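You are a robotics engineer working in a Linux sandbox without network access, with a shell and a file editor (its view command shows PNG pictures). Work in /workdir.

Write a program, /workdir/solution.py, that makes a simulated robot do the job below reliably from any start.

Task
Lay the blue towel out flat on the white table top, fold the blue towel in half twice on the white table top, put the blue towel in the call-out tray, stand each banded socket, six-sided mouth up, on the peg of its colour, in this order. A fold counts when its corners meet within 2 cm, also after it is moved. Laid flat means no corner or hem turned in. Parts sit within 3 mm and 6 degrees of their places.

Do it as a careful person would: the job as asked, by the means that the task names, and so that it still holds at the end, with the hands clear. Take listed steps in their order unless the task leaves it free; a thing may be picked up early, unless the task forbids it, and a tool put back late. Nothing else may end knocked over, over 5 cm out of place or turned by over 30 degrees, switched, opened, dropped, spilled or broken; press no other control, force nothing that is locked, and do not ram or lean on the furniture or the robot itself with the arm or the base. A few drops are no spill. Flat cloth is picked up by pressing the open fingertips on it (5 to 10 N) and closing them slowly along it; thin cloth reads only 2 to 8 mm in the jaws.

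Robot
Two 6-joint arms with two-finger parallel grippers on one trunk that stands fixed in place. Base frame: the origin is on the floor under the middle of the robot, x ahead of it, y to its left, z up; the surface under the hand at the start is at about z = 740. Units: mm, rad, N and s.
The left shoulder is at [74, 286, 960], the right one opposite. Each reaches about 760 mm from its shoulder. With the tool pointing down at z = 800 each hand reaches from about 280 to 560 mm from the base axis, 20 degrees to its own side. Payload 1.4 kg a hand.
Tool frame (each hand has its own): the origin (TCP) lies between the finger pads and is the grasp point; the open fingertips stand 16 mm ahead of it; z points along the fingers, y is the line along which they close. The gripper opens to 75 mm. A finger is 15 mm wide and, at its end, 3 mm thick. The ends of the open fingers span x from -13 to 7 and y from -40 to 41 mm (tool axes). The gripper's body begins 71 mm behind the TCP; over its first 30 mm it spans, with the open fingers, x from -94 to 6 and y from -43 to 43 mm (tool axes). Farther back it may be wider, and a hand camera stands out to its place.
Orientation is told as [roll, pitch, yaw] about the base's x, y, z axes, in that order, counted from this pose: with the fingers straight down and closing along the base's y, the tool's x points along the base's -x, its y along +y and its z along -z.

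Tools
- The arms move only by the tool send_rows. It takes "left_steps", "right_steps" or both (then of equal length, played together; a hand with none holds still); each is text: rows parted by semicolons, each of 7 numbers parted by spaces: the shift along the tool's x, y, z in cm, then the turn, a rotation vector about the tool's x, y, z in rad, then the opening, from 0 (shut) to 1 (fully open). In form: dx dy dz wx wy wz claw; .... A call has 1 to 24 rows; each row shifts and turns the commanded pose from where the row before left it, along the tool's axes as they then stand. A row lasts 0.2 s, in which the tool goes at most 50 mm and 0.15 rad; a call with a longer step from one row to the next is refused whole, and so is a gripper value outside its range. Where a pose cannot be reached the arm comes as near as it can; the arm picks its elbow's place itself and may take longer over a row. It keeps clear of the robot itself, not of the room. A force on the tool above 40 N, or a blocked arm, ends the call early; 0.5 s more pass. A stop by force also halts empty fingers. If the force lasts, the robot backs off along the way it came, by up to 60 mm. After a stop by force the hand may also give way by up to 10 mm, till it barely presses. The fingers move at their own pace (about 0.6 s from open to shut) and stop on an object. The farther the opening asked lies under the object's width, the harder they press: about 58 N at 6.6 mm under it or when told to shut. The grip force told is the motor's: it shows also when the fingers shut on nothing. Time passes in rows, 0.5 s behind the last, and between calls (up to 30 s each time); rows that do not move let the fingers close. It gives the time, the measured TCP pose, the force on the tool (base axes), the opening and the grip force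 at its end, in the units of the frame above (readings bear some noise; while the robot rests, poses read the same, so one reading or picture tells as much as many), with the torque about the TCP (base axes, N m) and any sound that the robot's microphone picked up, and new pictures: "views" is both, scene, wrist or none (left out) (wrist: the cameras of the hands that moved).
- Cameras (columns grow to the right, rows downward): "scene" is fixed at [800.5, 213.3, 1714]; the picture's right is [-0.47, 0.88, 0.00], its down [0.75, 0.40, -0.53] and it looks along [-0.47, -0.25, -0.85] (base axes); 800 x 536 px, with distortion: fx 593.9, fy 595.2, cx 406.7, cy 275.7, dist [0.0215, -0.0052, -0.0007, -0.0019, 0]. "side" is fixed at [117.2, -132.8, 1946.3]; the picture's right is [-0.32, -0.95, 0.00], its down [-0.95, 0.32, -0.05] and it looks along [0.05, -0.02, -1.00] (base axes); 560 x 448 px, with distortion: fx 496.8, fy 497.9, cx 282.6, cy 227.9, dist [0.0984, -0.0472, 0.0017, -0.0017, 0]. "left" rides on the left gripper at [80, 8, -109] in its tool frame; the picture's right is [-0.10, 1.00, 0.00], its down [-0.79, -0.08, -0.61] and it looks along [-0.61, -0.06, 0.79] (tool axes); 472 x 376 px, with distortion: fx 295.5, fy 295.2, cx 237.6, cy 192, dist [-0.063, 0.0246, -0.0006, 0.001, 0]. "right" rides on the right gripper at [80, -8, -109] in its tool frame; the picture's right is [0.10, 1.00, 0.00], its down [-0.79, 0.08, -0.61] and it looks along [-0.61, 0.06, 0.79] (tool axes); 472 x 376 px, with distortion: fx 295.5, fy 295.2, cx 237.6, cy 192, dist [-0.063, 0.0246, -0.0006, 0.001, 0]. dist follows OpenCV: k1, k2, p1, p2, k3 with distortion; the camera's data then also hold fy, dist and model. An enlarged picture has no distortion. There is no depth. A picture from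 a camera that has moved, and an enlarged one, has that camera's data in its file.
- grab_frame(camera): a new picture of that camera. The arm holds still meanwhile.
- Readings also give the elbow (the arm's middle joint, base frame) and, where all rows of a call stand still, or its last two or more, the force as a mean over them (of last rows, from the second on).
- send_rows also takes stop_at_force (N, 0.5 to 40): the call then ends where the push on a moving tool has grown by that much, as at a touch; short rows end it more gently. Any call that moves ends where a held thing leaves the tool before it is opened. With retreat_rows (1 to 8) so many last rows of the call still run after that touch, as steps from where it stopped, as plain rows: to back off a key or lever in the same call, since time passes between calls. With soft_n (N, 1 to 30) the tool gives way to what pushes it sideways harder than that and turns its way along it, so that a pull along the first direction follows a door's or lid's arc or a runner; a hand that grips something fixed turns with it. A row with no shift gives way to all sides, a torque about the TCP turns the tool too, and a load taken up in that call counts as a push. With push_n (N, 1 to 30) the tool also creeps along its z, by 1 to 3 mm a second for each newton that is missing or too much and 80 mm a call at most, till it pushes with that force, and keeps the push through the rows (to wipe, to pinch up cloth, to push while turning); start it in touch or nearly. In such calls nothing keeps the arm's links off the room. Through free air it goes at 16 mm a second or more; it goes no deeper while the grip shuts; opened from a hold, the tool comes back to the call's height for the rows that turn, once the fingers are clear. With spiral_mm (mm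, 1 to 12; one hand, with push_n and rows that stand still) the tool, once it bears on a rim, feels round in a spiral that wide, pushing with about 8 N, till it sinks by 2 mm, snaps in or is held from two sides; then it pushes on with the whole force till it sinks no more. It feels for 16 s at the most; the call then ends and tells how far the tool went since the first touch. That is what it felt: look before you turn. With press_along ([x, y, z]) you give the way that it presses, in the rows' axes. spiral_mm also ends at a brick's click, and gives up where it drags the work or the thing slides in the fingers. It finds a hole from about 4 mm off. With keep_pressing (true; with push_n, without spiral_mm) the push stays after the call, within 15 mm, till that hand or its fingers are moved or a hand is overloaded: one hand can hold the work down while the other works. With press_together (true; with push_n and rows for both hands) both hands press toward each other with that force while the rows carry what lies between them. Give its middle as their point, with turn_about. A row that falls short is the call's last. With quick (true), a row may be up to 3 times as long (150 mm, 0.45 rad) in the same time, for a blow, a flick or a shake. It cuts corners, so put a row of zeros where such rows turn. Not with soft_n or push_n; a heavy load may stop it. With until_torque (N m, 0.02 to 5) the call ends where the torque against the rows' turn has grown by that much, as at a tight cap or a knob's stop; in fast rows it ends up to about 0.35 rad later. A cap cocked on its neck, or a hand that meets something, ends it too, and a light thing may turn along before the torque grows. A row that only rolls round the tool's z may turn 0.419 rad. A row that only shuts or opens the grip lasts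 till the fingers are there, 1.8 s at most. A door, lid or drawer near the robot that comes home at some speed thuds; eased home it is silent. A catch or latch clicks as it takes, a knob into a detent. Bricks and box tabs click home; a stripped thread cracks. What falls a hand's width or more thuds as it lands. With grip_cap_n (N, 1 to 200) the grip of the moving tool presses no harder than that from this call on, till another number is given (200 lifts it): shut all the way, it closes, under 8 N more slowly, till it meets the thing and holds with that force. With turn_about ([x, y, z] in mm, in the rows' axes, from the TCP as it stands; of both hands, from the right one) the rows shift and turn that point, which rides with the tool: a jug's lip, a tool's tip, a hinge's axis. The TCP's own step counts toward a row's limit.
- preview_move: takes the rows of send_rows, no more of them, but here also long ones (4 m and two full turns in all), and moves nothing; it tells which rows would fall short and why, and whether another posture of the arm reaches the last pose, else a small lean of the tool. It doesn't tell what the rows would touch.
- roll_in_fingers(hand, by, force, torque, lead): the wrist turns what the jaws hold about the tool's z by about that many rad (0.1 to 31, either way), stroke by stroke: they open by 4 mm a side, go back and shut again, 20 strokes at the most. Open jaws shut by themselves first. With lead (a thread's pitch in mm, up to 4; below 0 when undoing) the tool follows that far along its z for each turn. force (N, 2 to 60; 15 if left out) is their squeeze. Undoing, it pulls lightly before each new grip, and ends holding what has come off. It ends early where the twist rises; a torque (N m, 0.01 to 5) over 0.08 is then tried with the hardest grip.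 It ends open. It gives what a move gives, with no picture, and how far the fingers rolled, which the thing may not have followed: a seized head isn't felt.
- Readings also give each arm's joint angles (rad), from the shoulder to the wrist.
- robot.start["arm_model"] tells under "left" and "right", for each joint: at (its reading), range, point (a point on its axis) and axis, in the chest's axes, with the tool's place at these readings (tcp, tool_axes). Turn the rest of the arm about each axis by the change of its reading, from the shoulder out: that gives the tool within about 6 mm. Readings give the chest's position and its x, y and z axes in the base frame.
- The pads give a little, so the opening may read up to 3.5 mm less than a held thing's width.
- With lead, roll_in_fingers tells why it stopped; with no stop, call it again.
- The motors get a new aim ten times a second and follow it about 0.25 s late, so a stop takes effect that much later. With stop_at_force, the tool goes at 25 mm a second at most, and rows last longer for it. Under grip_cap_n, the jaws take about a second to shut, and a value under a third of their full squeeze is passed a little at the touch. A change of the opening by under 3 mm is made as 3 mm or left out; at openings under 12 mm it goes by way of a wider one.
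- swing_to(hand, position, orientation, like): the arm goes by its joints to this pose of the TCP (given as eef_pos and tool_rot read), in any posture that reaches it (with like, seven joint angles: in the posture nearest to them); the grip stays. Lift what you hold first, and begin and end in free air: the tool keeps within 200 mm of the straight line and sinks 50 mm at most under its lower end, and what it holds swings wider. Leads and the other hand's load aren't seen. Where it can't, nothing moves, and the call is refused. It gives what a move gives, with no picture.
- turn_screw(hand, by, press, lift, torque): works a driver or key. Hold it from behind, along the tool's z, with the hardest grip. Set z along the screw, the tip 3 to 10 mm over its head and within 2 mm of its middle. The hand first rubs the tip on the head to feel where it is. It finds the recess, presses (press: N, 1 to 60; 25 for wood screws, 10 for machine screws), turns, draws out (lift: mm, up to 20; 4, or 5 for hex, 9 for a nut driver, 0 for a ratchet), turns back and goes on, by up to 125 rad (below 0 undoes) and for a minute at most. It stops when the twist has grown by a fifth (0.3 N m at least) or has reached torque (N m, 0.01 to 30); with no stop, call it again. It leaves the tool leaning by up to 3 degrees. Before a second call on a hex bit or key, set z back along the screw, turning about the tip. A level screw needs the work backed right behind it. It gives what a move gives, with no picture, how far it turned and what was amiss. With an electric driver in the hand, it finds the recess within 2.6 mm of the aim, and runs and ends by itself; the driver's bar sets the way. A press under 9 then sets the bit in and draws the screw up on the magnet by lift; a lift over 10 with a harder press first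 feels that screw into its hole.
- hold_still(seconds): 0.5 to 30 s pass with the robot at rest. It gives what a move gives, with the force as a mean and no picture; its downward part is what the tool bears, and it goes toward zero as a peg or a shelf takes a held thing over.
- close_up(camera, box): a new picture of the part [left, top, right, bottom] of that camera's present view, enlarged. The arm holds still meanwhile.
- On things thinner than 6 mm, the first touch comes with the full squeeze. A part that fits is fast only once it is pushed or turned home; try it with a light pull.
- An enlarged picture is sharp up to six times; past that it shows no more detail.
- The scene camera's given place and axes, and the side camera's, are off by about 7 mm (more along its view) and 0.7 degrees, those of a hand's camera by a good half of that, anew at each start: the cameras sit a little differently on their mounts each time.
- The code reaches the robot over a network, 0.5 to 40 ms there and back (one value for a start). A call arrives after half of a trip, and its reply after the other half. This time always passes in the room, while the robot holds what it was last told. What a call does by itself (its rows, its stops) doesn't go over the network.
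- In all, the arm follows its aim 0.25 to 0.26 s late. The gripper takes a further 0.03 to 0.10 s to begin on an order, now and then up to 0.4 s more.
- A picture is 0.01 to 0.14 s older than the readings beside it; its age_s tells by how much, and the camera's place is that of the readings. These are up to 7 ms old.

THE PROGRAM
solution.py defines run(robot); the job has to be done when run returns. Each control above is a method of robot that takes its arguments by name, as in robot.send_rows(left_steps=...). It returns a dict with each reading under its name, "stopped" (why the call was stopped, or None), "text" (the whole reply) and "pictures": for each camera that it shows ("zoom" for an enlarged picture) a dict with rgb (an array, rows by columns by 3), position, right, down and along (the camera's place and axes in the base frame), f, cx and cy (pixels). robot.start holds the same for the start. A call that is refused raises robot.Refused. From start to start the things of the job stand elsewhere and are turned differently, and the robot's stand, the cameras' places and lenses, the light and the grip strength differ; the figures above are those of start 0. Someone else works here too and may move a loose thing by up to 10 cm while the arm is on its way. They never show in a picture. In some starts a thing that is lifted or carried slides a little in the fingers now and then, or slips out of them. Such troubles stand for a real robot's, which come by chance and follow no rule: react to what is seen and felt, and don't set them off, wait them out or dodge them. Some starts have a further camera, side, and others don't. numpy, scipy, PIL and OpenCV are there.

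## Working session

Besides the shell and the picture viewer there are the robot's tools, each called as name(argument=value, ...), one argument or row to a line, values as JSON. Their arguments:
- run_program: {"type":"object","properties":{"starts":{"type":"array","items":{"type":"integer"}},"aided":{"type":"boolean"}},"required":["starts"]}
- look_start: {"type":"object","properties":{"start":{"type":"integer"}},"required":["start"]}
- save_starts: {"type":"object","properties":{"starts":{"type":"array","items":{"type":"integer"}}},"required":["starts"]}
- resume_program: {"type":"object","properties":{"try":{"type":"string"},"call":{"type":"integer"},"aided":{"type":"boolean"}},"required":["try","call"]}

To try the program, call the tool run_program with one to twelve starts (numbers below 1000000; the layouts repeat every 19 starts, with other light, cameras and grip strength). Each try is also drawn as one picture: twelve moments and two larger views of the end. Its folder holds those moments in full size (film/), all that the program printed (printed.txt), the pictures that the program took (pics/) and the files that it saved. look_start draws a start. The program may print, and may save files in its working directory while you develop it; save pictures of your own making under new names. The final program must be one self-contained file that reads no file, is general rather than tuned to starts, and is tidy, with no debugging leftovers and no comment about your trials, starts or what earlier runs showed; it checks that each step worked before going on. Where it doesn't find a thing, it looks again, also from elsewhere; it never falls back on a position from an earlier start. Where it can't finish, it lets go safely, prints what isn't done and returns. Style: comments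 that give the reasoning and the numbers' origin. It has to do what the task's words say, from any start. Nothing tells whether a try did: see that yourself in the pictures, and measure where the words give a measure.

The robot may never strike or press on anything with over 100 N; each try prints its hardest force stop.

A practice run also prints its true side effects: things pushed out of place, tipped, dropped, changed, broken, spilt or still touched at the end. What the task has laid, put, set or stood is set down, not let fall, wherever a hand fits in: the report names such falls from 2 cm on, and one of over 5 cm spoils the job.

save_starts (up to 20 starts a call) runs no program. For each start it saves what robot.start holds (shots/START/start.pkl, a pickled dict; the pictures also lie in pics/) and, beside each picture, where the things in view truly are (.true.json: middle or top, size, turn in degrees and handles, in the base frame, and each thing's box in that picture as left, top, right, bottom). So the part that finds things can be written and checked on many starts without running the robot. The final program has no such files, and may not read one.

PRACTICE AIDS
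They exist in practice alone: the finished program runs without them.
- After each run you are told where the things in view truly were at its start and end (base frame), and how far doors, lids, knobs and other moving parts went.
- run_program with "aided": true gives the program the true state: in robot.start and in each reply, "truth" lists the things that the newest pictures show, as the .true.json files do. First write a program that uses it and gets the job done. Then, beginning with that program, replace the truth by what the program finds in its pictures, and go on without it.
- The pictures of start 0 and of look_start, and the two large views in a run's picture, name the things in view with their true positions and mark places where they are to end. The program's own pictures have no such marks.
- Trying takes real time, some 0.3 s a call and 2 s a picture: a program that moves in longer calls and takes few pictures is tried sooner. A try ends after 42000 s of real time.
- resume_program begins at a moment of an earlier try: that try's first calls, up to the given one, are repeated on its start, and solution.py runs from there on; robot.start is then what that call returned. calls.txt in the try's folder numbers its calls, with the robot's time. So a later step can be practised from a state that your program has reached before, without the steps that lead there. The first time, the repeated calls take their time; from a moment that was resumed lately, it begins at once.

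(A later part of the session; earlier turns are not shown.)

```bash
cd /workdir && cat src/30_rig.py
```

```text
# ----------------------------------------------------------------------------------------------
# Moving and looking, in the true frame
# ----------------------------------------------------------------------------------------------

class GiveUp(Exception):
    """The job cannot be carried on; the text says why."""


FULL_OPENING = 75.0
FINGER_END = np.array([-3.0, 0.0, 16.0])  # middle of the fingers' ends in the tool frame (task)
FINGER_APEX = np.array([[6.0, -39.3, 16.0], [6.0, 39.3, 16.0]])  # the open fingers' corners nearest the camera
ROWS_PER_CALL = 24
FELL_SHORT, LOST = 'fell short', 'left the tool'  # how moves end early; the second is the robot's own wording
ROW_TURN = 0.12  # rad a row, under the 0.15 allowed
# Distance from the shoulder, height and outward lean at the top of the hands' reach, from the arm's model.
LOOKOUTS = (230, 970, 0.0), (340, 940, 0.0), (260, 1060, 0.4), (380, 1060, 0.4), (480, 1010, 0.4)
CHEST = np.array([[-130.0, -430.0, 800.0], [165.0, 430.0, 860.0]])  # the plate that bears the arms, from pictures
# Points on the gripper's body (task), on the wrist behind it and on the camera's case, in the tool frame.
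HAND_HULL = np.array([(x, y, z) for xs, ys, zs in (((-94, -44, 6), (-43, 0, 43), (-71, -101)), ((-85, 0), (-40, 40), (-140, -200)),
                                                   ((66, 97), (-24, 24), (-97, -125))) for x in xs for y in ys for z in zs], float)
FINGER_BASES = np.array([(x, y, -65) for x in (-88, -40, 0) for y in (-38, 38)], float)  # with the jaws shut, from pictures
JAW_SLIDES = np.array([(x, y, z) for x in (-60, 0) for y in (-70, 70) for z in (-60, -100)], float)  # with the jaws open


# The robot keeps a padded hand, whatever its opening, off a box round the chest. The box and the padding's spheres
# (x, y, z, radius in the tool frame) are fitted to what preview_move tells, and agree with that to 5 mm.
GUARDED = np.array([[-130.0, -430.0, 795.0], [157.0, 430.0, 854.0]])
PADDING = np.vstack([np.linspace(a, b, 4) * [1, way, 1, 1] for way in (-1, 1) for a, b in (
    ((-6, 21, 12, 27), (-14, 35, -49, 39)), ((-14, 35, -49, 39), (-89, 57, -57, 14)), ((84, 0, -117, 19), (68, 17, -107, 14)))])


def chest_gap(points, box=CHEST):
    return np.linalg.norm(np.maximum(np.maximum(box[0] - points, points - box[1]), 0), axis=-1)


def guard_gap(tcp, R):
    return (chest_gap(tcp + PADDING[:, :3] @ R.T, GUARDED) - PADDING[:, 3]).min()


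def skirting(tcp, R):
    """The pose, moved ahead as far as it takes for the robot to let the hand past the chest."""
    return next((tcp + ahead * AHEAD for ahead in range(0, 80, 2) if guard_gap(tcp + ahead * AHEAD, R) > 8), tcp), R


def yaw_of(R):
    return heading(np.cross(R[:, 1], UP))


def hull(tip, R, points=HAND_HULL):
    return tip + (points - FINGER_END) @ R.T


def pose_between(a, b, share):
    return a[0] + share * (b[0] - a[0]), a[1] @ rot(share * rotvec(a[1].T @ b[1]))


def row_share(a, b):
    """How much of a row's 50 mm and 0.15 rad a step takes."""
    return max(np.linalg.norm(b[0] - a[0]) / 49, np.linalg.norm(rotvec(a[1].T @ b[1])) / 0.147)


class Rig:
    """The robot with calibrated poses. A hand's pose is (place of the fingers' end, tool axes)."""

    def __init__(self, robot):
        self.robot = robot
        self.reply = robot.start
        self.arms = {hand: Arm(hand, robot.start) for hand in HANDS}
        self.fixed = {name: View(picture) for name, picture in robot.start['pictures'].items() if name not in HANDS}
        self.lenses = {name: View(picture) for name, picture in robot.start['pictures'].items()}
        self.jaws = {hand: FULL_OPENING for hand in HANDS}
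        self.ground = lambda points: TABLE_Z  # height of what stands under the points, once that is known
        self.at_rest = True

    def call(self, control, **arguments):
        reply = getattr(self.robot, control)(**arguments)
        if 'left_eef_pos' in reply:
            self.reply = reply
        return reply

    def joints(self, hand):
        return joints_for(hand, *self.arms[hand].read(self.reply))

    def pose(self, hand):
        p, R = self.arms[hand].true_pose(self.joints(hand))
        return p + R @ FINGER_END, R

    def tip(self, hand):
        return self.pose(hand)[0]

    def axes(self, hand):
        return self.pose(hand)[1]

    def opening(self, hand):
        return self.reply[hand + '_opening']

    def joints_at(self, hand, tip, R):
        return self.arms[hand].motor_joints(tip - R @ FINGER_END, R)

    def room(self, hand, tip, R, opening=FULL_OPENING):
        """How freely the hand takes the pose: rad to a joint's stop, with 100 mm to chest or table counted as 1."""
        q = self.joints_at(hand, tip, R)
        joints = min((q - JOINT_LOW).min(), (JOINT_HIGH - q).min())
        if joints < 0:
            return joints
        points, guard = hull(tip, R), np.inf
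        if points[:, 0].min() < GUARDED[1, 0] + 100:  # the robot goes by its motors' readings
            links, axes = chain(hand, q)
            guard = guard_gap(links[4], axes)
        mast = dist(tip - 257 * R[:, 2], [0, 0]) - 130  # the wrist must stay off the post between the shoulders
        shoulder = min(dist(part[part[:, 2] < 1050], SHOULDER[hand]).min(initial=200) - least  # and the hand off its arm's foot
                       for part, least in ((points, 70), (hull(tip, R, JAW_SLIDES), 97)))
        low = np.vstack([points, hull(tip, R, FINGER_BASES + np.sign(FINGER_BASES) * [0, opening / 2, 0])])
        gap = min(guard, chest_gap(points).min(), (low[:, 2] - self.ground(low)).min(), mast, shoulder)
        return min(joints, gap / 100)

    def body(self, hand, tip, R):
        """Points all along the arm and round the hand."""
        points, _ = chain(hand, self.joints_at(hand, tip, R))
        return np.vstack([np.linspace(a, b, 5) for a, b in zip(points, points[1:])] + [hull(tip, R)])

    def arm_gap(self, poses):
        """Between the two arms. Under some 45 mm the robot holds them back, and does not tell."""
        left, right = (self.body(hand, *(poses.get(hand) or self.pose(hand))) for hand in HANDS)
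        return np.linalg.norm(left[:, None] - right, axis=-1).min()

    def leg(self, hand, begin, end, count):
        """Motor joints along a straight line, or along an even joint move if the line leaves the reach."""
        parts = np.arange(1, count + 1) / count
        line = np.array([self.joints_at(hand, *pose_between(begin, end, share)) for share in parts])
        first = self.joints_at(hand, *begin)
        jumps = np.abs(np.diff(np.vstack([first, line]), axis=0)).max()
        if (line > JOINT_LOW).all() and (line < JOINT_HIGH).all() and jumps < 0.5:
            return line
        return first + parts[:, None] * (np.clip(line[-1], JOINT_LOW + 0.02, JOINT_HIGH - 0.02) - first)

    def move(self, paths, speed=200.0, rest=0):
        """Leads the hands through their poses together, at `speed` mm a second at most.

        Each move starts from the measured pose, so what the soft joints fell short of before is
        made good. Returns why the move ended early, or None.
        """
        paths = {hand: [self.pose(hand)] + [self.within_reach(hand, *pose, margin=0.0) for pose in path] for hand, path in paths.items()}
        poses = {hand: [self.arms[hand].read(self.reply)] for hand in paths}
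        for k in range(1, max(map(len, paths.values()))):
            ends = {hand: (path[min(k - 1, len(path) - 1)], path[min(k, len(path) - 1)]) for hand, path in paths.items()}
            count, over = 1, max(max(np.linalg.norm(b[0] - a[0]) / (0.2 * speed),
                                     np.linalg.norm(rotvec(a[1].T @ b[1])) / ROW_TURN) for a, b in ends.values())
            for _ in range(4):  # where the joints lead, the hand goes farther than the straight line
                count = int(np.clip(np.ceil(count * over), 1, 100))
                legs = {hand: [(points[4], R) for points, R in (chain(hand, q) for q in self.leg(hand, *ends[hand], count))]
                        for hand in paths}
                legs = {hand: [skirting(*pose) for pose in leg[:-1]] + leg[-1:] for hand, leg in legs.items()}
                over = max(row_share(a, b) for hand in paths for a, b in zip(poses[hand][-1:] + legs[hand], legs[hand]))
                if over <= 1:
                    break
            for step in range(count):
                parts = int(np.ceil(max(row_share(poses[hand][-1], legs[hand][step]) for hand in paths) + 1e-6))
                for hand in paths:
                    poses[hand] += [pose_between(poses[hand][-1], legs[hand][step], (part + 1) / parts) for part in range(parts)]
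        rows = {hand: [np.r_[a[1].T @ (b[0] - a[0]) / 10, rotvec(a[1].T @ b[1]), self.jaws[hand] / FULL_OPENING]
                       for a, b in zip(chain_, chain_[1:] + chain_[-1:] * rest)] for hand, chain_ in poses.items()}
        for first in range(0, max(map(len, rows.values())), ROWS_PER_CALL):
            stopped = self.send({hand: part[first:first + ROWS_PER_CALL] for hand, part in rows.items()})
            # A row that falls short ends its call unannounced, and later rows would start from the wrong place.
            off = max(row_share(self.arms[hand].read(self.reply), chain_[:first + ROWS_PER_CALL + 1][-1]) for hand, chain_ in poses.items())
            if stopped or off > 0.7:
                log('FELL SHORT' if not stopped else 'stopped', '%.1f' % off)
                return stopped or FELL_SHORT
        return None

    def send(self, rows, **options):
        self.at_rest = False
        steps = {hand + '_steps': ';'.join(' '.join('%.5f' % v for v in (*row[:6], np.clip(row[6], 0, 1))) for row in part)
                 for hand, part in rows.items()}
        return self.call('send_rows', **steps, **options)['stopped']

    def go(self, hand, tip, R=None, **options):
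        return self.move({hand: [(np.asarray(tip, float), self.axes(hand) if R is None else R)]}, **options)

    def shift(self, hands, by, **options):
        hands = [hands] if isinstance(hands, str) else hands
        return self.move({hand: [(self.tip(hand) + by, self.axes(hand))] for hand in hands}, **options)

    def set_jaws(self, hands, openings, **options):
        """One row for each opening (mm) while the hands stand still."""
        hands = [hands] if isinstance(hands, str) else hands
        self.jaws.update({hand: openings[-1] for hand in hands})
        return self.send({hand: [np.r_[np.zeros(6), o / FULL_OPENING] for o in openings] for hand in hands}, **options)

    def camera_pose(self, name):
        if name in HANDS:
            return self.arms[name].camera_pose(self.joints(name))
        return self.fixed[name].p, self.fixed[name].R

    def steady(self, name):
        """A picture is older than the readings, so a hand's camera must be at rest for its pose to be known."""
        if name in HANDS and not self.at_rest:
            self.call('hold_still', seconds=0.5)
            self.at_rest = True

    def look(self, name):
        self.steady(name)
        picture = self.call('grab_frame', camera=name)['pictures'][name]
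        return View(picture, *self.camera_pose(name))

    def outlook(self, name):
        """The camera's present pose and lens, without taking a picture."""
        return View(self.lenses[name].picture, *self.camera_pose(name))

    def outlook_from(self, hand, tip, R):
        place, axes = self.arms[hand].camera_in_tool()
        return View(self.lenses[hand].picture, tip + R @ (place - FINGER_END), R @ axes)

    def lookouts(self, hand, place):
        """Poses on the side of a place, as high as the hand reaches with its fingers nearly down."""
        bearings = np.clip(heading(place - SHOULDER[hand]), -1.3, 1.3) + np.arange(-1.2, 1.21, 0.2)
        poses = [(at_height(SHOULDER[hand] + reach * toward(bearing), z), rot(np.cross(toward(bearing), UP) * lean) @ aim(bearing + roll))
                 for bearing, roll, (reach, z, lean) in product(bearings, np.arange(-1.8, 1.81, 0.45), LOOKOUTS)]
        return [pose for pose in poses if self.room(hand, *pose) > 0.08]

    def look_at(self, name, points):
        """An enlarged picture that just holds the points, as far as the camera covers them."""
        self.steady(name)
        whole = self.outlook(name)
        uv = np.clip(whole.pixels(points).reshape(-1, 2), 0, whole.size)
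        share = np.clip((np.ptp(uv, axis=0) / whole.size).max(), 1 / 6, 1)  # sharp up to six times (task)
        half = share * whole.size / 2
        middle = np.clip((uv.min(0) + uv.max(0)) / 2, half, whole.size - half)
        box = [int(v) for v in np.r_[middle - half, middle + half]]
        picture = self.call('close_up', camera=name, box=box)['pictures']['zoom']
        return View(picture, *self.camera_pose(name))

    def parked(self, hand):
        """Swung out and back, an arm hides nothing of the table, not even from a camera over the robot's back."""
        yaw = 2.1 if hand == 'left' else -2.1
        return at_height(SHOULDER[hand] + 315 * toward(yaw), 940), aim(yaw)

    def park(self, hands=HANDS):
        """Parks the hands together, one by one if they stop each other, and by their joints if an arm has got stuck."""
        def away(group):
            return [hand for hand in group if np.linalg.norm(self.tip(hand) - self.parked(hand)[0]) > 30]

        for group in [hands] + [[hand] for hand in hands] * 2:
            if away(group):
                self.jaws.update({hand: FULL_OPENING for hand in away(group)})
                self.move({hand: self.way_to(hand, *self.parked(hand)) for hand in away(group)}, speed=240)
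        for hand in away(hands):
            if self.tip(hand)[2] > TABLE_Z + 100:  # the swing may sink by 50 mm (task)
                points, R = chain(hand, self.joints_at(hand, *self.parked(hand)))
                with suppress(self.robot.Refused):
                    self.call('swing_to', hand=hand, position=points[4].tolist(), like=list(self.robot.start[hand + '_joint angles']),
                              orientation=Rotation.from_matrix(R @ FINGERS_DOWN).as_euler('xyz').tolist())
                log('SWUNG', hand, fmt(self.tip(hand)))

    def way_to(self, hand, tip, R, over=TABLE_Z + 130):
        """Poses that rise, travel and sink. The default height clears even the crumpled towel.

        The travel keeps on an arc round the shoulder, as a straight line could cut the chest.
        """
        now, R0 = self.pose(hand)
        way = []
        if now[2] < over - 15:
            way.append(self.within_reach(hand, at_height(now, over), R0))
        a, b = now - SHOULDER[hand], tip - SHOULDER[hand]
        if abs(wrap(heading(b) - heading(a))) > 0.9:
            q = (self.joints_at(hand, *(way[-1] if way else (now, R0)))
                 + self.joints_at(hand, *self.within_reach(hand, at_height(tip, max(over, tip[2])), R))) / 2
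            p, middle = self.arms[hand].true_pose(q)
            p = p + middle @ FINGER_END
            way.append(self.within_reach(hand, at_height(p, max(p[2], over)), middle))
        if tip[2] < over - 15:
            way.append(self.within_reach(hand, at_height(tip, over), R))
        return way + [(tip, R)]

    def within_reach(self, hand, tip, R, margin=0.08):
        """The pose itself, or one moved off the chest, or with the fingers leaning outward, then raised, then drawn in, as little as needed."""
        for ahead in range(0, 45 if chest_gap(tip) < 100 else 1, 4):
            if self.room(hand, tip + ahead * AHEAD, R, self.jaws[hand]) > margin:
                return tip + ahead * AHEAD, R
        outward = unit(at_height(tip - SHOULDER[hand], 0))
        for short in (0, 25, 50, 100):
            for rise in range(0, 100, 12):
                for lean in np.arange(0, 1.5, 0.05):
                    pose = tip + rise * UP - short * outward, rot(np.cross(outward, UP) * lean) @ R
                    if self.room(hand, *pose, self.jaws[hand]) > margin:
                        return pose
        return tip, R

    def reached(self, hand, tip):
        return np.linalg.norm(self.tip(hand) - tip) < 15  # the soft joints rest up to a centimetre off (task)

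    def clear_of_fingers(self, hand, view, points):
        """Which points the hand's camera sees past its open fingers."""
        place, axes = self.arms[hand].camera_in_tool()
        sight = (points - view.p) @ view.R @ axes.T
        # Where the sight lines pass the fingers' face that is turned to the camera.
        _, y, z = np.moveaxis(place + sight * ((FINGER_APEX[0, 0] - place[0]) / np.minimum(sight[..., :1], -1e-3)), -1, 0)
        return view.shows(points) & ((z > 24) | ((np.abs(y) < 32) & (z > -30)))

    def carry_poses(self, hand, points, yaw):
        """Poses through the points with one yaw, as near to the wanted one as the arm allows."""
        best = (np.inf, None)
        for turn in sorted(np.arange(-3.0, 3.1, 0.2), key=abs):
            poses = [self.within_reach(hand, point, aim(yaw + turn)) for point in points]
            miss = max(np.linalg.norm(pose[0] - point) + 1000 * (self.room(hand, *pose) < 0.05) for pose, point in zip(poses, points))
            best = min(best, (miss + 25 * abs(turn), poses), key=lambda choice: choice[0])
            if best[0] <= 25 * abs(turn) + 5:
                break
        return best[1]

    def least_lean(self, hand, points, yaw):
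        """The least lean with which level jaws reach all the points, or None."""
        for lean in list(np.arange(0, 0.85, 0.05)) + [-0.1, -0.2, -0.3]:
            if all(self.room(hand, point, aim(yaw, lean)) > 0.06 for point in points):
                return lean
        return None
```

```bash
cd /workdir && cat src/50_outline.py src/80_job.py src/45_table.py
```

```text
# ----------------------------------------------------------------------------------------------
# The towel's outline on the table
# ----------------------------------------------------------------------------------------------

TOWEL_LONG, TOWEL_SHORT = 432.0, 294.0  # measured on the flat towel
TOWEL_DIAGONAL = np.hypot(TOWEL_LONG, TOWEL_SHORT)
TOWEL_AREA = TOWEL_LONG * TOWEL_SHORT
CLOTH_Z = TABLE_Z + 2.0


def balanced(view, blur):
    """The picture's logarithm, without the colour cast that its grey parts show."""
    light = np.log(cv2.GaussianBlur(view.rgb.astype(np.float32), (0, 0), blur) + 6)
    cast = light - light[..., 2:]
    grey = (np.abs(cast) < [0.35, 0.2, 1]).all(-1) & (light[..., 1] > np.log(50))
    return light - np.median(cast[grey], 0) if grey.any() else light


def blueness(view):
    """About 0.5 on the towel, 0.25 in its sheen and 0 on the table."""
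    r, g, b = np.moveaxis(balanced(view, 0.7), -1, 0)
    return np.minimum(0.55 * (b - r), 1.2 * (b - g))


class Corner:
    """A bend of the outline, with the ways that its sides run. `trust` tells how much it looks like a true corner."""

    def __init__(self, point, sides, trust):
        self.point, self.sides, self.trust = point, sides, trust


class Outline:
    """The blue patch nearest to a place, as one view shows it on the table. Gaps narrower than `bridge` are filled."""

    def __init__(self, view, near, half, tray, least_area=8000.0, bridge=1):
        self.view = view
        self.plan = Plan(at_height(near, CLOTH_Z), half, 1.0)
        points = self.plan.points()
        values = view.sample(points, blueness(view))
        blue = cv2.morphologyEx(np.uint8((np.nan_to_num(values) > 0.17) & ~tray(points)), cv2.MORPH_OPEN, np.ones((3, 3), np.uint8))
        blue = cv2.morphologyEx(blue, cv2.MORPH_CLOSE, cv2.getStructuringElement(cv2.MORPH_ELLIPSE, (bridge, bridge)))
        patches = [c[:, 0] for c in cv2.findContours(blue, cv2.RETR_EXTERNAL, cv2.CHAIN_APPROX_NONE)[0]
                   if cv2.contourArea(c) > least_area]
        self.found = bool(patches)
        if not self.found:
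            return
        patch = min(patches, key=lambda c: dist(self.plan.place(c), near).min())
        self.mask = cv2.fillPoly(np.zeros_like(blue), [patch], 1)
        self.depths = cv2.distanceTransform(np.pad(self.mask, 1), cv2.DIST_L2, 5)[1:-1, 1:-1]
        self.area = float(self.mask.sum())
        rim = self.plan.place(patch)
        length = np.r_[0, np.cumsum(dist(rim, np.roll(rim, -1, 0)))]
        closed = np.vstack([rim, rim[:1]])
        self.rim = np.stack([np.interp(np.arange(0, length[-1], 1.05), length, c) for c in closed.T], 1)  # about 1 mm apart
        self.middle = self.plan.place(np.argwhere(self.mask).mean(0)[::-1])

    def depth(self, points):
        """How far inside the outline the points lie."""
        cells = self.plan.cells(points)
        return ndimage.map_coordinates(self.depths, [cells[..., 1], cells[..., 0]], order=1)

    def extreme(self, direction):
        return self.rim[(self.rim @ direction).argmax()]

    def corners(self, jutting=True):
        """The points that jut out, or else the notches. A true corner is a sharp right angle between
        straight hems; the end of a fold seldom is."""
        rim = ndimage.gaussian_filter1d(self.rim, 1.0, axis=0, mode='wrap')
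        before, after = np.roll(rim, 22, 0) - rim, np.roll(rim, -22, 0) - rim
        angle = np.arccos(np.clip((before * after).sum(1) / np.linalg.norm(before, axis=1) / np.linalg.norm(after, axis=1), -1, 1))
        tips = np.flatnonzero((angle == ndimage.minimum_filter1d(angle, 35, mode='wrap')) & (angle < 2.5)
                              & ((self.depth(rim + (before + after) / 3) > 0.5) == jutting))
        corners = []
        for tip in tips:
            lines = [rim[(tip + way * np.arange(5, 36)) % len(rim)] for way in (-1, 1)]
            sides = [unit(line[-8:].mean(0) - line[:8].mean(0)) for line in lines]
            bow = sum(np.cross(line - line.mean(0), side)[:, 2].std() for line, side in zip(lines, sides))
            along = np.linalg.lstsq(np.stack([sides[0], -sides[1]], 1), lines[1].mean(0) - lines[0].mean(0), rcond=None)[0]
            apex = lines[0].mean(0) + along[0] * sides[0]
            blunt = dist(apex, self.rim).min()
            skew = np.degrees(np.arcsin(np.clip(sides[0] @ sides[1], -1, 1)))
            trust = 1 / (1 + (skew / 14) ** 2 + (bow / 1.5) ** 2 + (blunt / 4) ** 2)
            corners.append(Corner(apex if blunt < 4 else rim[tip], sides, trust))
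        return corners

    def dark_lines(self, start, way, along, across):
        """A strip of points, and how much each looks like a thin dark line that runs along the strip."""
        points = start + along[:, None, None] * way + across[:, None] * np.cross(UP, way)
        light = np.log(10 + np.nan_to_num(self.view.sample(points))[..., 2])
        return points, ndimage.gaussian_filter(light, (2.5, 1.5), order=(0, 2))

    def runs_under(self, corner, held):
        """Whether the hem from a corner toward a held one passes under another. Where two hems cross,
        the outline has a notch, from which only the upper one runs on as a line."""
        def strength(notch, way):
            strips = (self.dark_lines(notch, rot(turn * UP) @ way, np.arange(10.0, 70), np.arange(-12.0, 13))[1] for turn in np.arange(-0.2, 0.21, 0.025))
            return max(strip[:, 8:-8].mean(0).max() for strip in strips)

        for notch in self.corners(jutting=False):
            back = unit(corner - notch.point)
            other, own = sorted(notch.sides, key=lambda side: side @ back)
            if own @ back > 0.95 and back @ unit(at_height(corner - held, 0)) > 0.9 and dist(notch.point, held) > 110:
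                log('notch', fmt(notch.point), '%.4f %.4f' % (strength(notch.point, -own), strength(notch.point, -other)))
                return strength(notch.point, -other) > strength(notch.point, -own)
        return False

    def hem_evidence(self, corner, held):
        """The share of the way from a corner to a held one along which a hem can be followed.

        A hem shows as the outline, or as a thin dark line where it lies on cloth; under cloth it does not show.
        """
        along, across = np.arange(0, dist(held, corner) - 110), np.arange(-60.0, 61)  # the grip crumples the rest
        points, line = self.dark_lines(corner, unit(at_height(held - corner, 0)), along, across)
        depth = self.depth(points)
        grain = np.median(np.abs(line[depth > 5])) + 1e-6 if (depth > 5).any() else 1.0
        shown = np.where(depth > 5, np.clip(line / grain / 3 - 0.7, 0, 1), depth > 0)
        best = np.where(np.abs(across) < 8, 0.0, -np.inf)
        for row in shown[:len(shown) // 4 * 4].reshape(-1, 4, len(across)).mean(1):  # the path may veer by 2 mm in 4
            best = row + ndimage.grey_dilation(best, structure=-0.12 * np.abs(np.arange(-2, 3)))
        return best.max() / (len(along) // 4)

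    def sharpest_line(self, corner):
        """The steepest change of brightness, as a share a millimetre, near a corner but farther in than hems may lie.
        Smooth cloth gives 0.01 to 0.02, the edge of a flap 0.04 or more."""
        points = self.plan.points()
        slope = ndimage.gaussian_gradient_magnitude(np.log(10 + np.nan_to_num(self.view.sample(points))[..., 2]), 1.5)
        return np.percentile(np.r_[0, slope[(self.depths > 17) & (dist(points, corner) < 100)]], 99.3)

    def rectangle(self, along):
        """Where the hems of a four-sided outline meet. The first side runs nearest to `along`, and the
        third corner lies to the left of it."""
        box = at_height(cv2.boxPoints(cv2.minAreaRect(self.rim[:, :2].astype(np.float32))), CLOTH_Z)
        if np.cross(box[1] - box[0], box[2] - box[1])[2] < 0:
            box = box[::-1]
        box = np.roll(box, -np.argmax([unit(b - a) @ along for a, b in zip(box, np.roll(box, -1, 0))]), 0)
        corners = []
        for k, corner in enumerate(box):
            ways = unit(box[k - 1] - corner), unit(box[(k + 1) % 4] - corner)
            u, v = ((self.rim - corner) @ way for way in ways)
            hems = u[(v > 20) & (v < 75) & (u < v)], v[(u > 20) & (u < 75) & (v < u)]
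            corners.append(corner + sum(way * (np.median(hem) if len(hem) else 0) for way, hem in zip(ways, hems)))
        return np.array(corners)

    def pinch_spot(self, near, R, opening, inset, free):
        """The spot nearest to a point where both fingertips stand `inset` inside the cloth, or None."""
        spots = Plan(at_height(near, CLOTH_Z), 100, 2.0).points().reshape(-1, 3)
        half = R[:, 1] * (opening + 3) / 2  # a fingertip is 3 mm thick and 15 wide
        wide = np.cross(R[:, 1], UP) * 7.5
        spots = spots[np.minimum.reduce([self.depth(spots + k * half + j * wide) for k in (-1, 0, 1) for j in (-1, 1)]) >= inset]
        behind = -R[:, 2] * 35 / -R[2, 2]  # where the fingers pass the height of a socket
        spots = spots[np.all([free(spots + k * half + j * behind) for k in (-1, 1) for j in (0, 1)], 0)]
        return spots[dist(spots, near).argmin()] if len(spots) else None

    def as_seen(self, spot, view, clear):
        """Where a hand's camera shows a spot of this outline, or None if the towel has been moved."""
        rim = ndimage.gaussian_filter1d(self.rim, 3.0, axis=0, mode='wrap')
        normals = np.cross(np.roll(rim, -4, 0) - np.roll(rim, 4, 0), UP)[::4]
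        rim, normals = rim[::4], normals / np.linalg.norm(normals, axis=1, keepdims=True)
        normals *= np.sign(np.mean(self.depth(rim - 4 * normals) - self.depth(rim + 4 * normals)))
        across = np.arange(-20, 20.1, 0.5)
        lines = rim[:, None] + normals[:, None] * across[:, None]
        shown = clear(lines).all(1) & (dist(rim, view.p) < 2 * (view.p[2] - CLOTH_Z))  # flatter sights are too unsure
        if shown.sum() < 20:
            return None
        rim, normals = rim[shown], normals[shown]
        profiles = np.nan_to_num(view.sample(lines[shown], blueness(view)))
        offset, fall = peak_of(-ndimage.gaussian_filter1d(profiles, 2.0, order=1, axis=1), across)
        found, nadir = rim + normals * offset[:, None], at_height(view.p, CLOTH_Z)
        spread = np.array([8.0, 8.0, 0.02, 0.012])  # shift, turn, and scale from an error in the camera's height

        def misfit(x):
            placed = spot + (rim - spot) @ rot([0, 0, x[2]]).T + [x[0], x[1], 0]
            return np.r_[((nadir + (placed - nadir) * (1 + x[3]) - found) * normals).sum(1) * (fall > 0.01) / 2, x / spread]

        fit = least_squares(misfit, np.zeros(4), loss='soft_l1', x_scale=spread)
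        agree = (np.abs(fit.fun[:-4]) < 2) & (fall > 0.01)
        log('as_seen', fmt(fit.x, 3), len(agree), '%.2f' % agree.mean())
        return spot + [fit.x[0], fit.x[1], 0] if agree.mean() > 0.6 else None


def hanging_cloth(view):
    """The towel's tip is often as pale with sheen as the sky in a window, so pale pixels count only next to deep blue."""
    blue = blueness(view)
    return ndimage.binary_dilation(ndimage.binary_opening(blue > 0.22), iterations=14, mask=blue > 0.11)


def lowest_point(views, held, clear_of_fingers):
    """The lowest point of the cloth that hangs from `held`, carved from a hand camera's views, or None.

    A single view gives no depth; the cloth is then taken to hang straight under the hand.
    """
    cell = 3.0
    points = Plan(at_height(held, 0), 135, cell).points() + np.arange(held[2] - 545, held[2] - 110, cell)[:, None, None, None] * UP
    cloth, seen = np.ones(points.shape[:-1], bool), 0
    for view in views:
        blue = view.sample(points, ndimage.maximum_filter(np.float32(hanging_cloth(view)), 5))
        clear = clear_of_fingers(view, points)
        cloth &= ~clear | (blue > 0.5)
        seen = seen + clear
    if len(views) == 1:
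        cloth &= np.abs((points - held) @ unit(at_height(held - views[0].p, 0))) < 6
    parts, count = ndimage.label(cloth & (seen >= min(len(views), 3)), np.ones((3, 3, 3)))
    if not count:
        return None
    sizes = np.bincount(parts.ravel())
    towel = points[(parts > 0) & (sizes[parts] > 0.1 * sizes[1:].max())]
    bottom = towel[:, 2].min()
    tip = towel[towel[:, 2].argmin()]
    return at_height(towel[(towel[:, 2] < bottom + 20) & (dist(towel, tip) < 25)].mean(0), bottom + cell)


# ----------------------------------------------------------------------------------------------
# The job
# ----------------------------------------------------------------------------------------------

TIME_LIMIT = 6000.0  # s; four times what the job usually takes


class Shop:
    """What is known of the workplace: the tray, the table's edge, the sockets and the towel's lane."""

    def __init__(self, rig, calibration):
        self.rig, self.rail = rig, calibration.rail
        self.edge = TableEdge(self.rail, [fitted for name, _, fitted, _ in calibration.sightings if name in HANDS]
                              + [self.rail.seen_from(view) for view in rig.fixed.values()])
        self.sockets = {}
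        self.lane = None
        self.bay_filling = 0.0
        rig.ground = self.ground

    def gap(self, points, but=None):
        """Distance on the table to the tray or the nearest socket's side."""
        gaps = [self.rail.tray_gap(points)] + [dist(points, place) - 14 for k, place in self.sockets.items() if k != but]
        return np.min(gaps, 0)

    def ground(self, points):
        """Height of what stands near the points."""
        heights = [np.where(self.rail.tray_gap(points) < 25, RAIL_Z + PEG_HEIGHT - 1, TABLE_Z)]
        heights += [np.where(dist(points, place) < 39, place[2] + HALF_LENGTH + 1, TABLE_Z) for place in self.sockets.values()]
        return np.max(heights, 0)

    def out_of_time(self, share=1.0):
        return self.rig.reply['clock'] > share * TIME_LIMIT

    def follow_tray(self):
        """Checks in the fixed cameras whether the tray has been moved, and notes its new place if so."""
        rail, fits = self.rail, []
        for name in self.rig.fixed:
            view = self.rig.look_at(name, rail.place([(x, y, 0) for x in (-140, 120) for y in (-260, 260)]))
            score, found = search_rail(view, rail.origin, 120, rail.yaw + np.radians(np.arange(-30, 31, 3)))
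            fit, shift, turn = Sight(view, found.origin).fit_rail(found, found.origin, 200)
            log('tray', name, '%.2f %.2f' % (score, fit), fmt(found.origin + shift - rail.origin, 1), '%.3f' % (found.yaw + turn - rail.yaw))
            if score > 0.2 and fit > 0.2:
                fits.append((fit, Rail(*(found.origin + shift)[:2], found.yaw + turn)))
        if fits and all(dist(found.place(PEGS), rail.place(PEGS)).max() > 6 for _, found in fits):
            self.rail = max(fits, key=lambda fit: fit[0])[1]

    def into_bay(self):
        """The bay's long axis, pointing away from the lane."""
        return self.rail.R[:, 1] * np.sign(self.rail.R[:, 1] @ (self.rail.origin - self.lane.place(0, TOWEL_LONG / 2)))

    def free_for_fingers(self, points):
        in_bay = (np.abs(self.rail.local(points) - BAY_CENTRE)[..., :2] < BAY_HALF - 15).all(-1)
        return in_bay | (self.gap(points) > 20) & (self.edge.depth(points) > 8) & (chest_gap(at_height(points, 800)) > 10)

    def bed(self, points):
        """Height of what a thing at the points rests on: the table, the rail, or the bay's floor and what is in it."""
        on_rail = self.rail.local(points)[..., 0] < BAY_CENTRE[0] - BAY_HALF[0]
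        return np.where(self.rail.tray_gap(points) > 0, TABLE_Z, np.where(on_rail, RAIL_Z, TABLE_Z + 4 + self.bay_filling))


def clear_lane(shop, sockets):
    """Chooses the towel's lane, and moves aside the sockets that the towel would sweep over."""
    sockets.survey(range(9))
    shop.lane = lane = Lane(shop.rail, shop.edge, shop.sockets.values())
    corners = [lane.place(out, side) for out in (0, lane.depth - 30) for side in (0, TOWEL_DIAGONAL)]
    corners.append(shop.rail.place(BAY_CENTRE) - BAY_HALF[1] * shop.into_bay())
    swept = cv2.convexHull(np.float32(np.vstack([Cloth(shop).survey()[0].rim, corners])[:, :2]))
    sockets.clear(lambda place, margin: -cv2.pointPolygonTest(swept, (float(place[0]), float(place[1])), True) < SOCKET_BERTH + margin)


def let_go_safely(rig):
    """Lowers whatever is still held till it rests, and takes the hands away."""
    for hand in HANDS:
        if rig.jaws[hand] == 0 and rig.opening(hand) > 0.7:
            rig.go(hand, at_height(rig.tip(hand), min(rig.tip(hand)[2], CARRY_Z + HALF_LENGTH)), speed=100)
            rig.set_jaws(hand, [0] * 20, push_n=2.0, press_along=(rig.axes(hand).T @ -UP).tolist())
            rig.set_jaws(hand, [PINCH_OPENING] * 3)
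    rig.park()


def run(robot):
    rig = Rig(robot)
    undone = 'the towel is not folded in the tray, and the sockets are not on their pegs'
    try:
        calibration = Calibration(rig)
        calibration.run()
        shop = Shop(rig, calibration)
        sockets = Sockets(shop)
        clear_lane(shop, sockets)
        Towel(shop).fold_into_tray()
        undone, shop.bay_filling = 'not all sockets are on their pegs', 10.0
        missing = sockets.stand_all()
        print('Not done: no socket stands on the peg for ' + ', '.join(missing) if missing else 'The job is done.')
    except (GiveUp, robot.Refused) as reason:
        print('Not done: %s (%s).' % (undone, reason))
    let_go_safely(rig)


# ----------------------------------------------------------------------------------------------
# The room on the table
# ----------------------------------------------------------------------------------------------

SOCKET_BERTH = 65.0  # between a socket's middle and the cloth, as the hanging towel swings and flares
LONGEST_RUN = 410.0  # the towel's width, and some 110 mm over which it is drawn smooth


class TableEdge:
    """The table's front edge: the one long line before the tray that all views put in the same place."""

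    def __init__(self, rail, views):
        """`views` have their poses in the rail's frame."""
        across, along = np.arange(-380.0, -80), np.arange(-420.0, 200, 8)
        best = (-1.0, 0.0, 0.0)
        for slant in np.arange(-0.2, 0.201, 0.01):  # the tray may stand some 10 degrees askew
            points = at_height(np.stack(np.broadcast_arrays(across + slant * along[:, None], along[:, None]), -1), TABLE_Z - RAIL_Z)
            votes = 0
            for view in views:
                light = np.log(20 + view.sample(points).mean(-1))
                slope = np.abs(ndimage.gaussian_filter1d(light, 1.5, order=1, axis=1))
                line = np.nan_to_num(np.minimum(slope, 0.015)).mean(0)
                votes = votes + ndimage.maximum_filter1d(line - ndimage.median_filter(line, 31), 5)
            votes = votes * (np.abs(across - across.mean()) < 130)  # the filters fail at the ends
            best = max(best, (votes.max(), across[votes.argmax()], slant))
        self.point = rail.place([best[1], 0, 0])
        self.inward = rail.R @ unit([1, -best[2], 0])

    def depth(self, points):
        return (np.asarray(points, float) - self.point) @ self.inward


class Lane:
    """Where the towel is laid out: from its near left corner, `out` runs away from the robot and
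    `side` to the right. The left hand holds the left end, the right hand the right end."""

    def __init__(self, rail, edge, sockets):
        x, y, yaw = (a.reshape(-1, 1) for a in np.meshgrid(np.arange(195.0, 400, 10), np.arange(-450.0, 450, 10),
                                                           np.arange(-0.6, 0.61, 0.05)))
        origin = np.c_[x, y, 0 * x + CLOTH_Z]
        out, side = np.c_[np.cos(yaw), np.sin(yaw), 0 * x], np.c_[np.sin(yaw), -np.cos(yaw), 0 * x]
        near_left, far_left = origin, origin + TOWEL_SHORT * out
        near_right, far_right = near_left + TOWEL_DIAGONAL * side, far_left + TOWEL_DIAGONAL * side
        corners = np.array([near_left, far_left, near_right, far_right])
        beside = np.abs(rail.local(corners)[..., 1]).min(0) - TRAY_Y
        one_side = np.ptp(np.sign(rail.local(corners)[..., 1]), axis=0) == 0
        # The gripper's body needs 30 mm before the chest; the hem between the hands needs none.
        passing = origin + side * np.clip((CHEST[0, 1] - y) / side[:, 1:2], 0, TOWEL_DIAGONAL)
        fits = one_side & (beside > 45) & (edge.depth(corners).min(0) > 30) & (passing[:, 0] > CHEST[1, 0])
        # Held up, the towel may meet the table as far out as the tray and the left arm's 725 mm allow.
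        runs = np.arange(TOWEL_SHORT, LONGEST_RUN, 5)[:, None, None]
        depths = TOWEL_SHORT + 5 * np.cumprod((rail.tray_gap(origin + runs * out) > 25)
                                              & (dist(origin + runs * out + 15 * side, SHOULDER['left']) < 725), 0).sum(0)
        # The near corners are pinched, which takes 100 mm more of the reach than letting go does.
        strain = np.max([dist(near_left, SHOULDER['left']) + 100, dist(far_left, SHOULDER['left']),
                         dist(near_right, SHOULDER['right']) + 60, dist(far_right, SHOULDER['right']), dist(far_left, SHOULDER['right'])], 0)
        cost = np.maximum(strain, 560) + 0.1 * strain - depths + 60 * np.abs(yaw[:, 0]) + 1e4 * ~fits
        for socket in sockets:  # one that stands in the way has to be moved first
            cost = cost + 8 * (self.gap_of(socket - origin, out, side) < SOCKET_BERTH)
        best = cost.argmin()
        if not fits[best]:
            raise GiveUp('there is no room on the table to lay the towel out')
        self.origin, self.out, self.side, self.depth = origin[best], out[best], side[best], depths[best]

    @staticmethod
    def gap_of(offset, out, side):
        u, v = (offset * out).sum(-1), (offset * side).sum(-1)
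        return np.hypot(u - np.clip(u, 0, TOWEL_SHORT), v - np.clip(v, 0, TOWEL_DIAGONAL))

    def gap(self, points):
        return self.gap_of(points - self.origin, self.out, self.side)

    def place(self, out, side, height=0.0):
        return self.origin + out * self.out + side * self.side + height * UP
```

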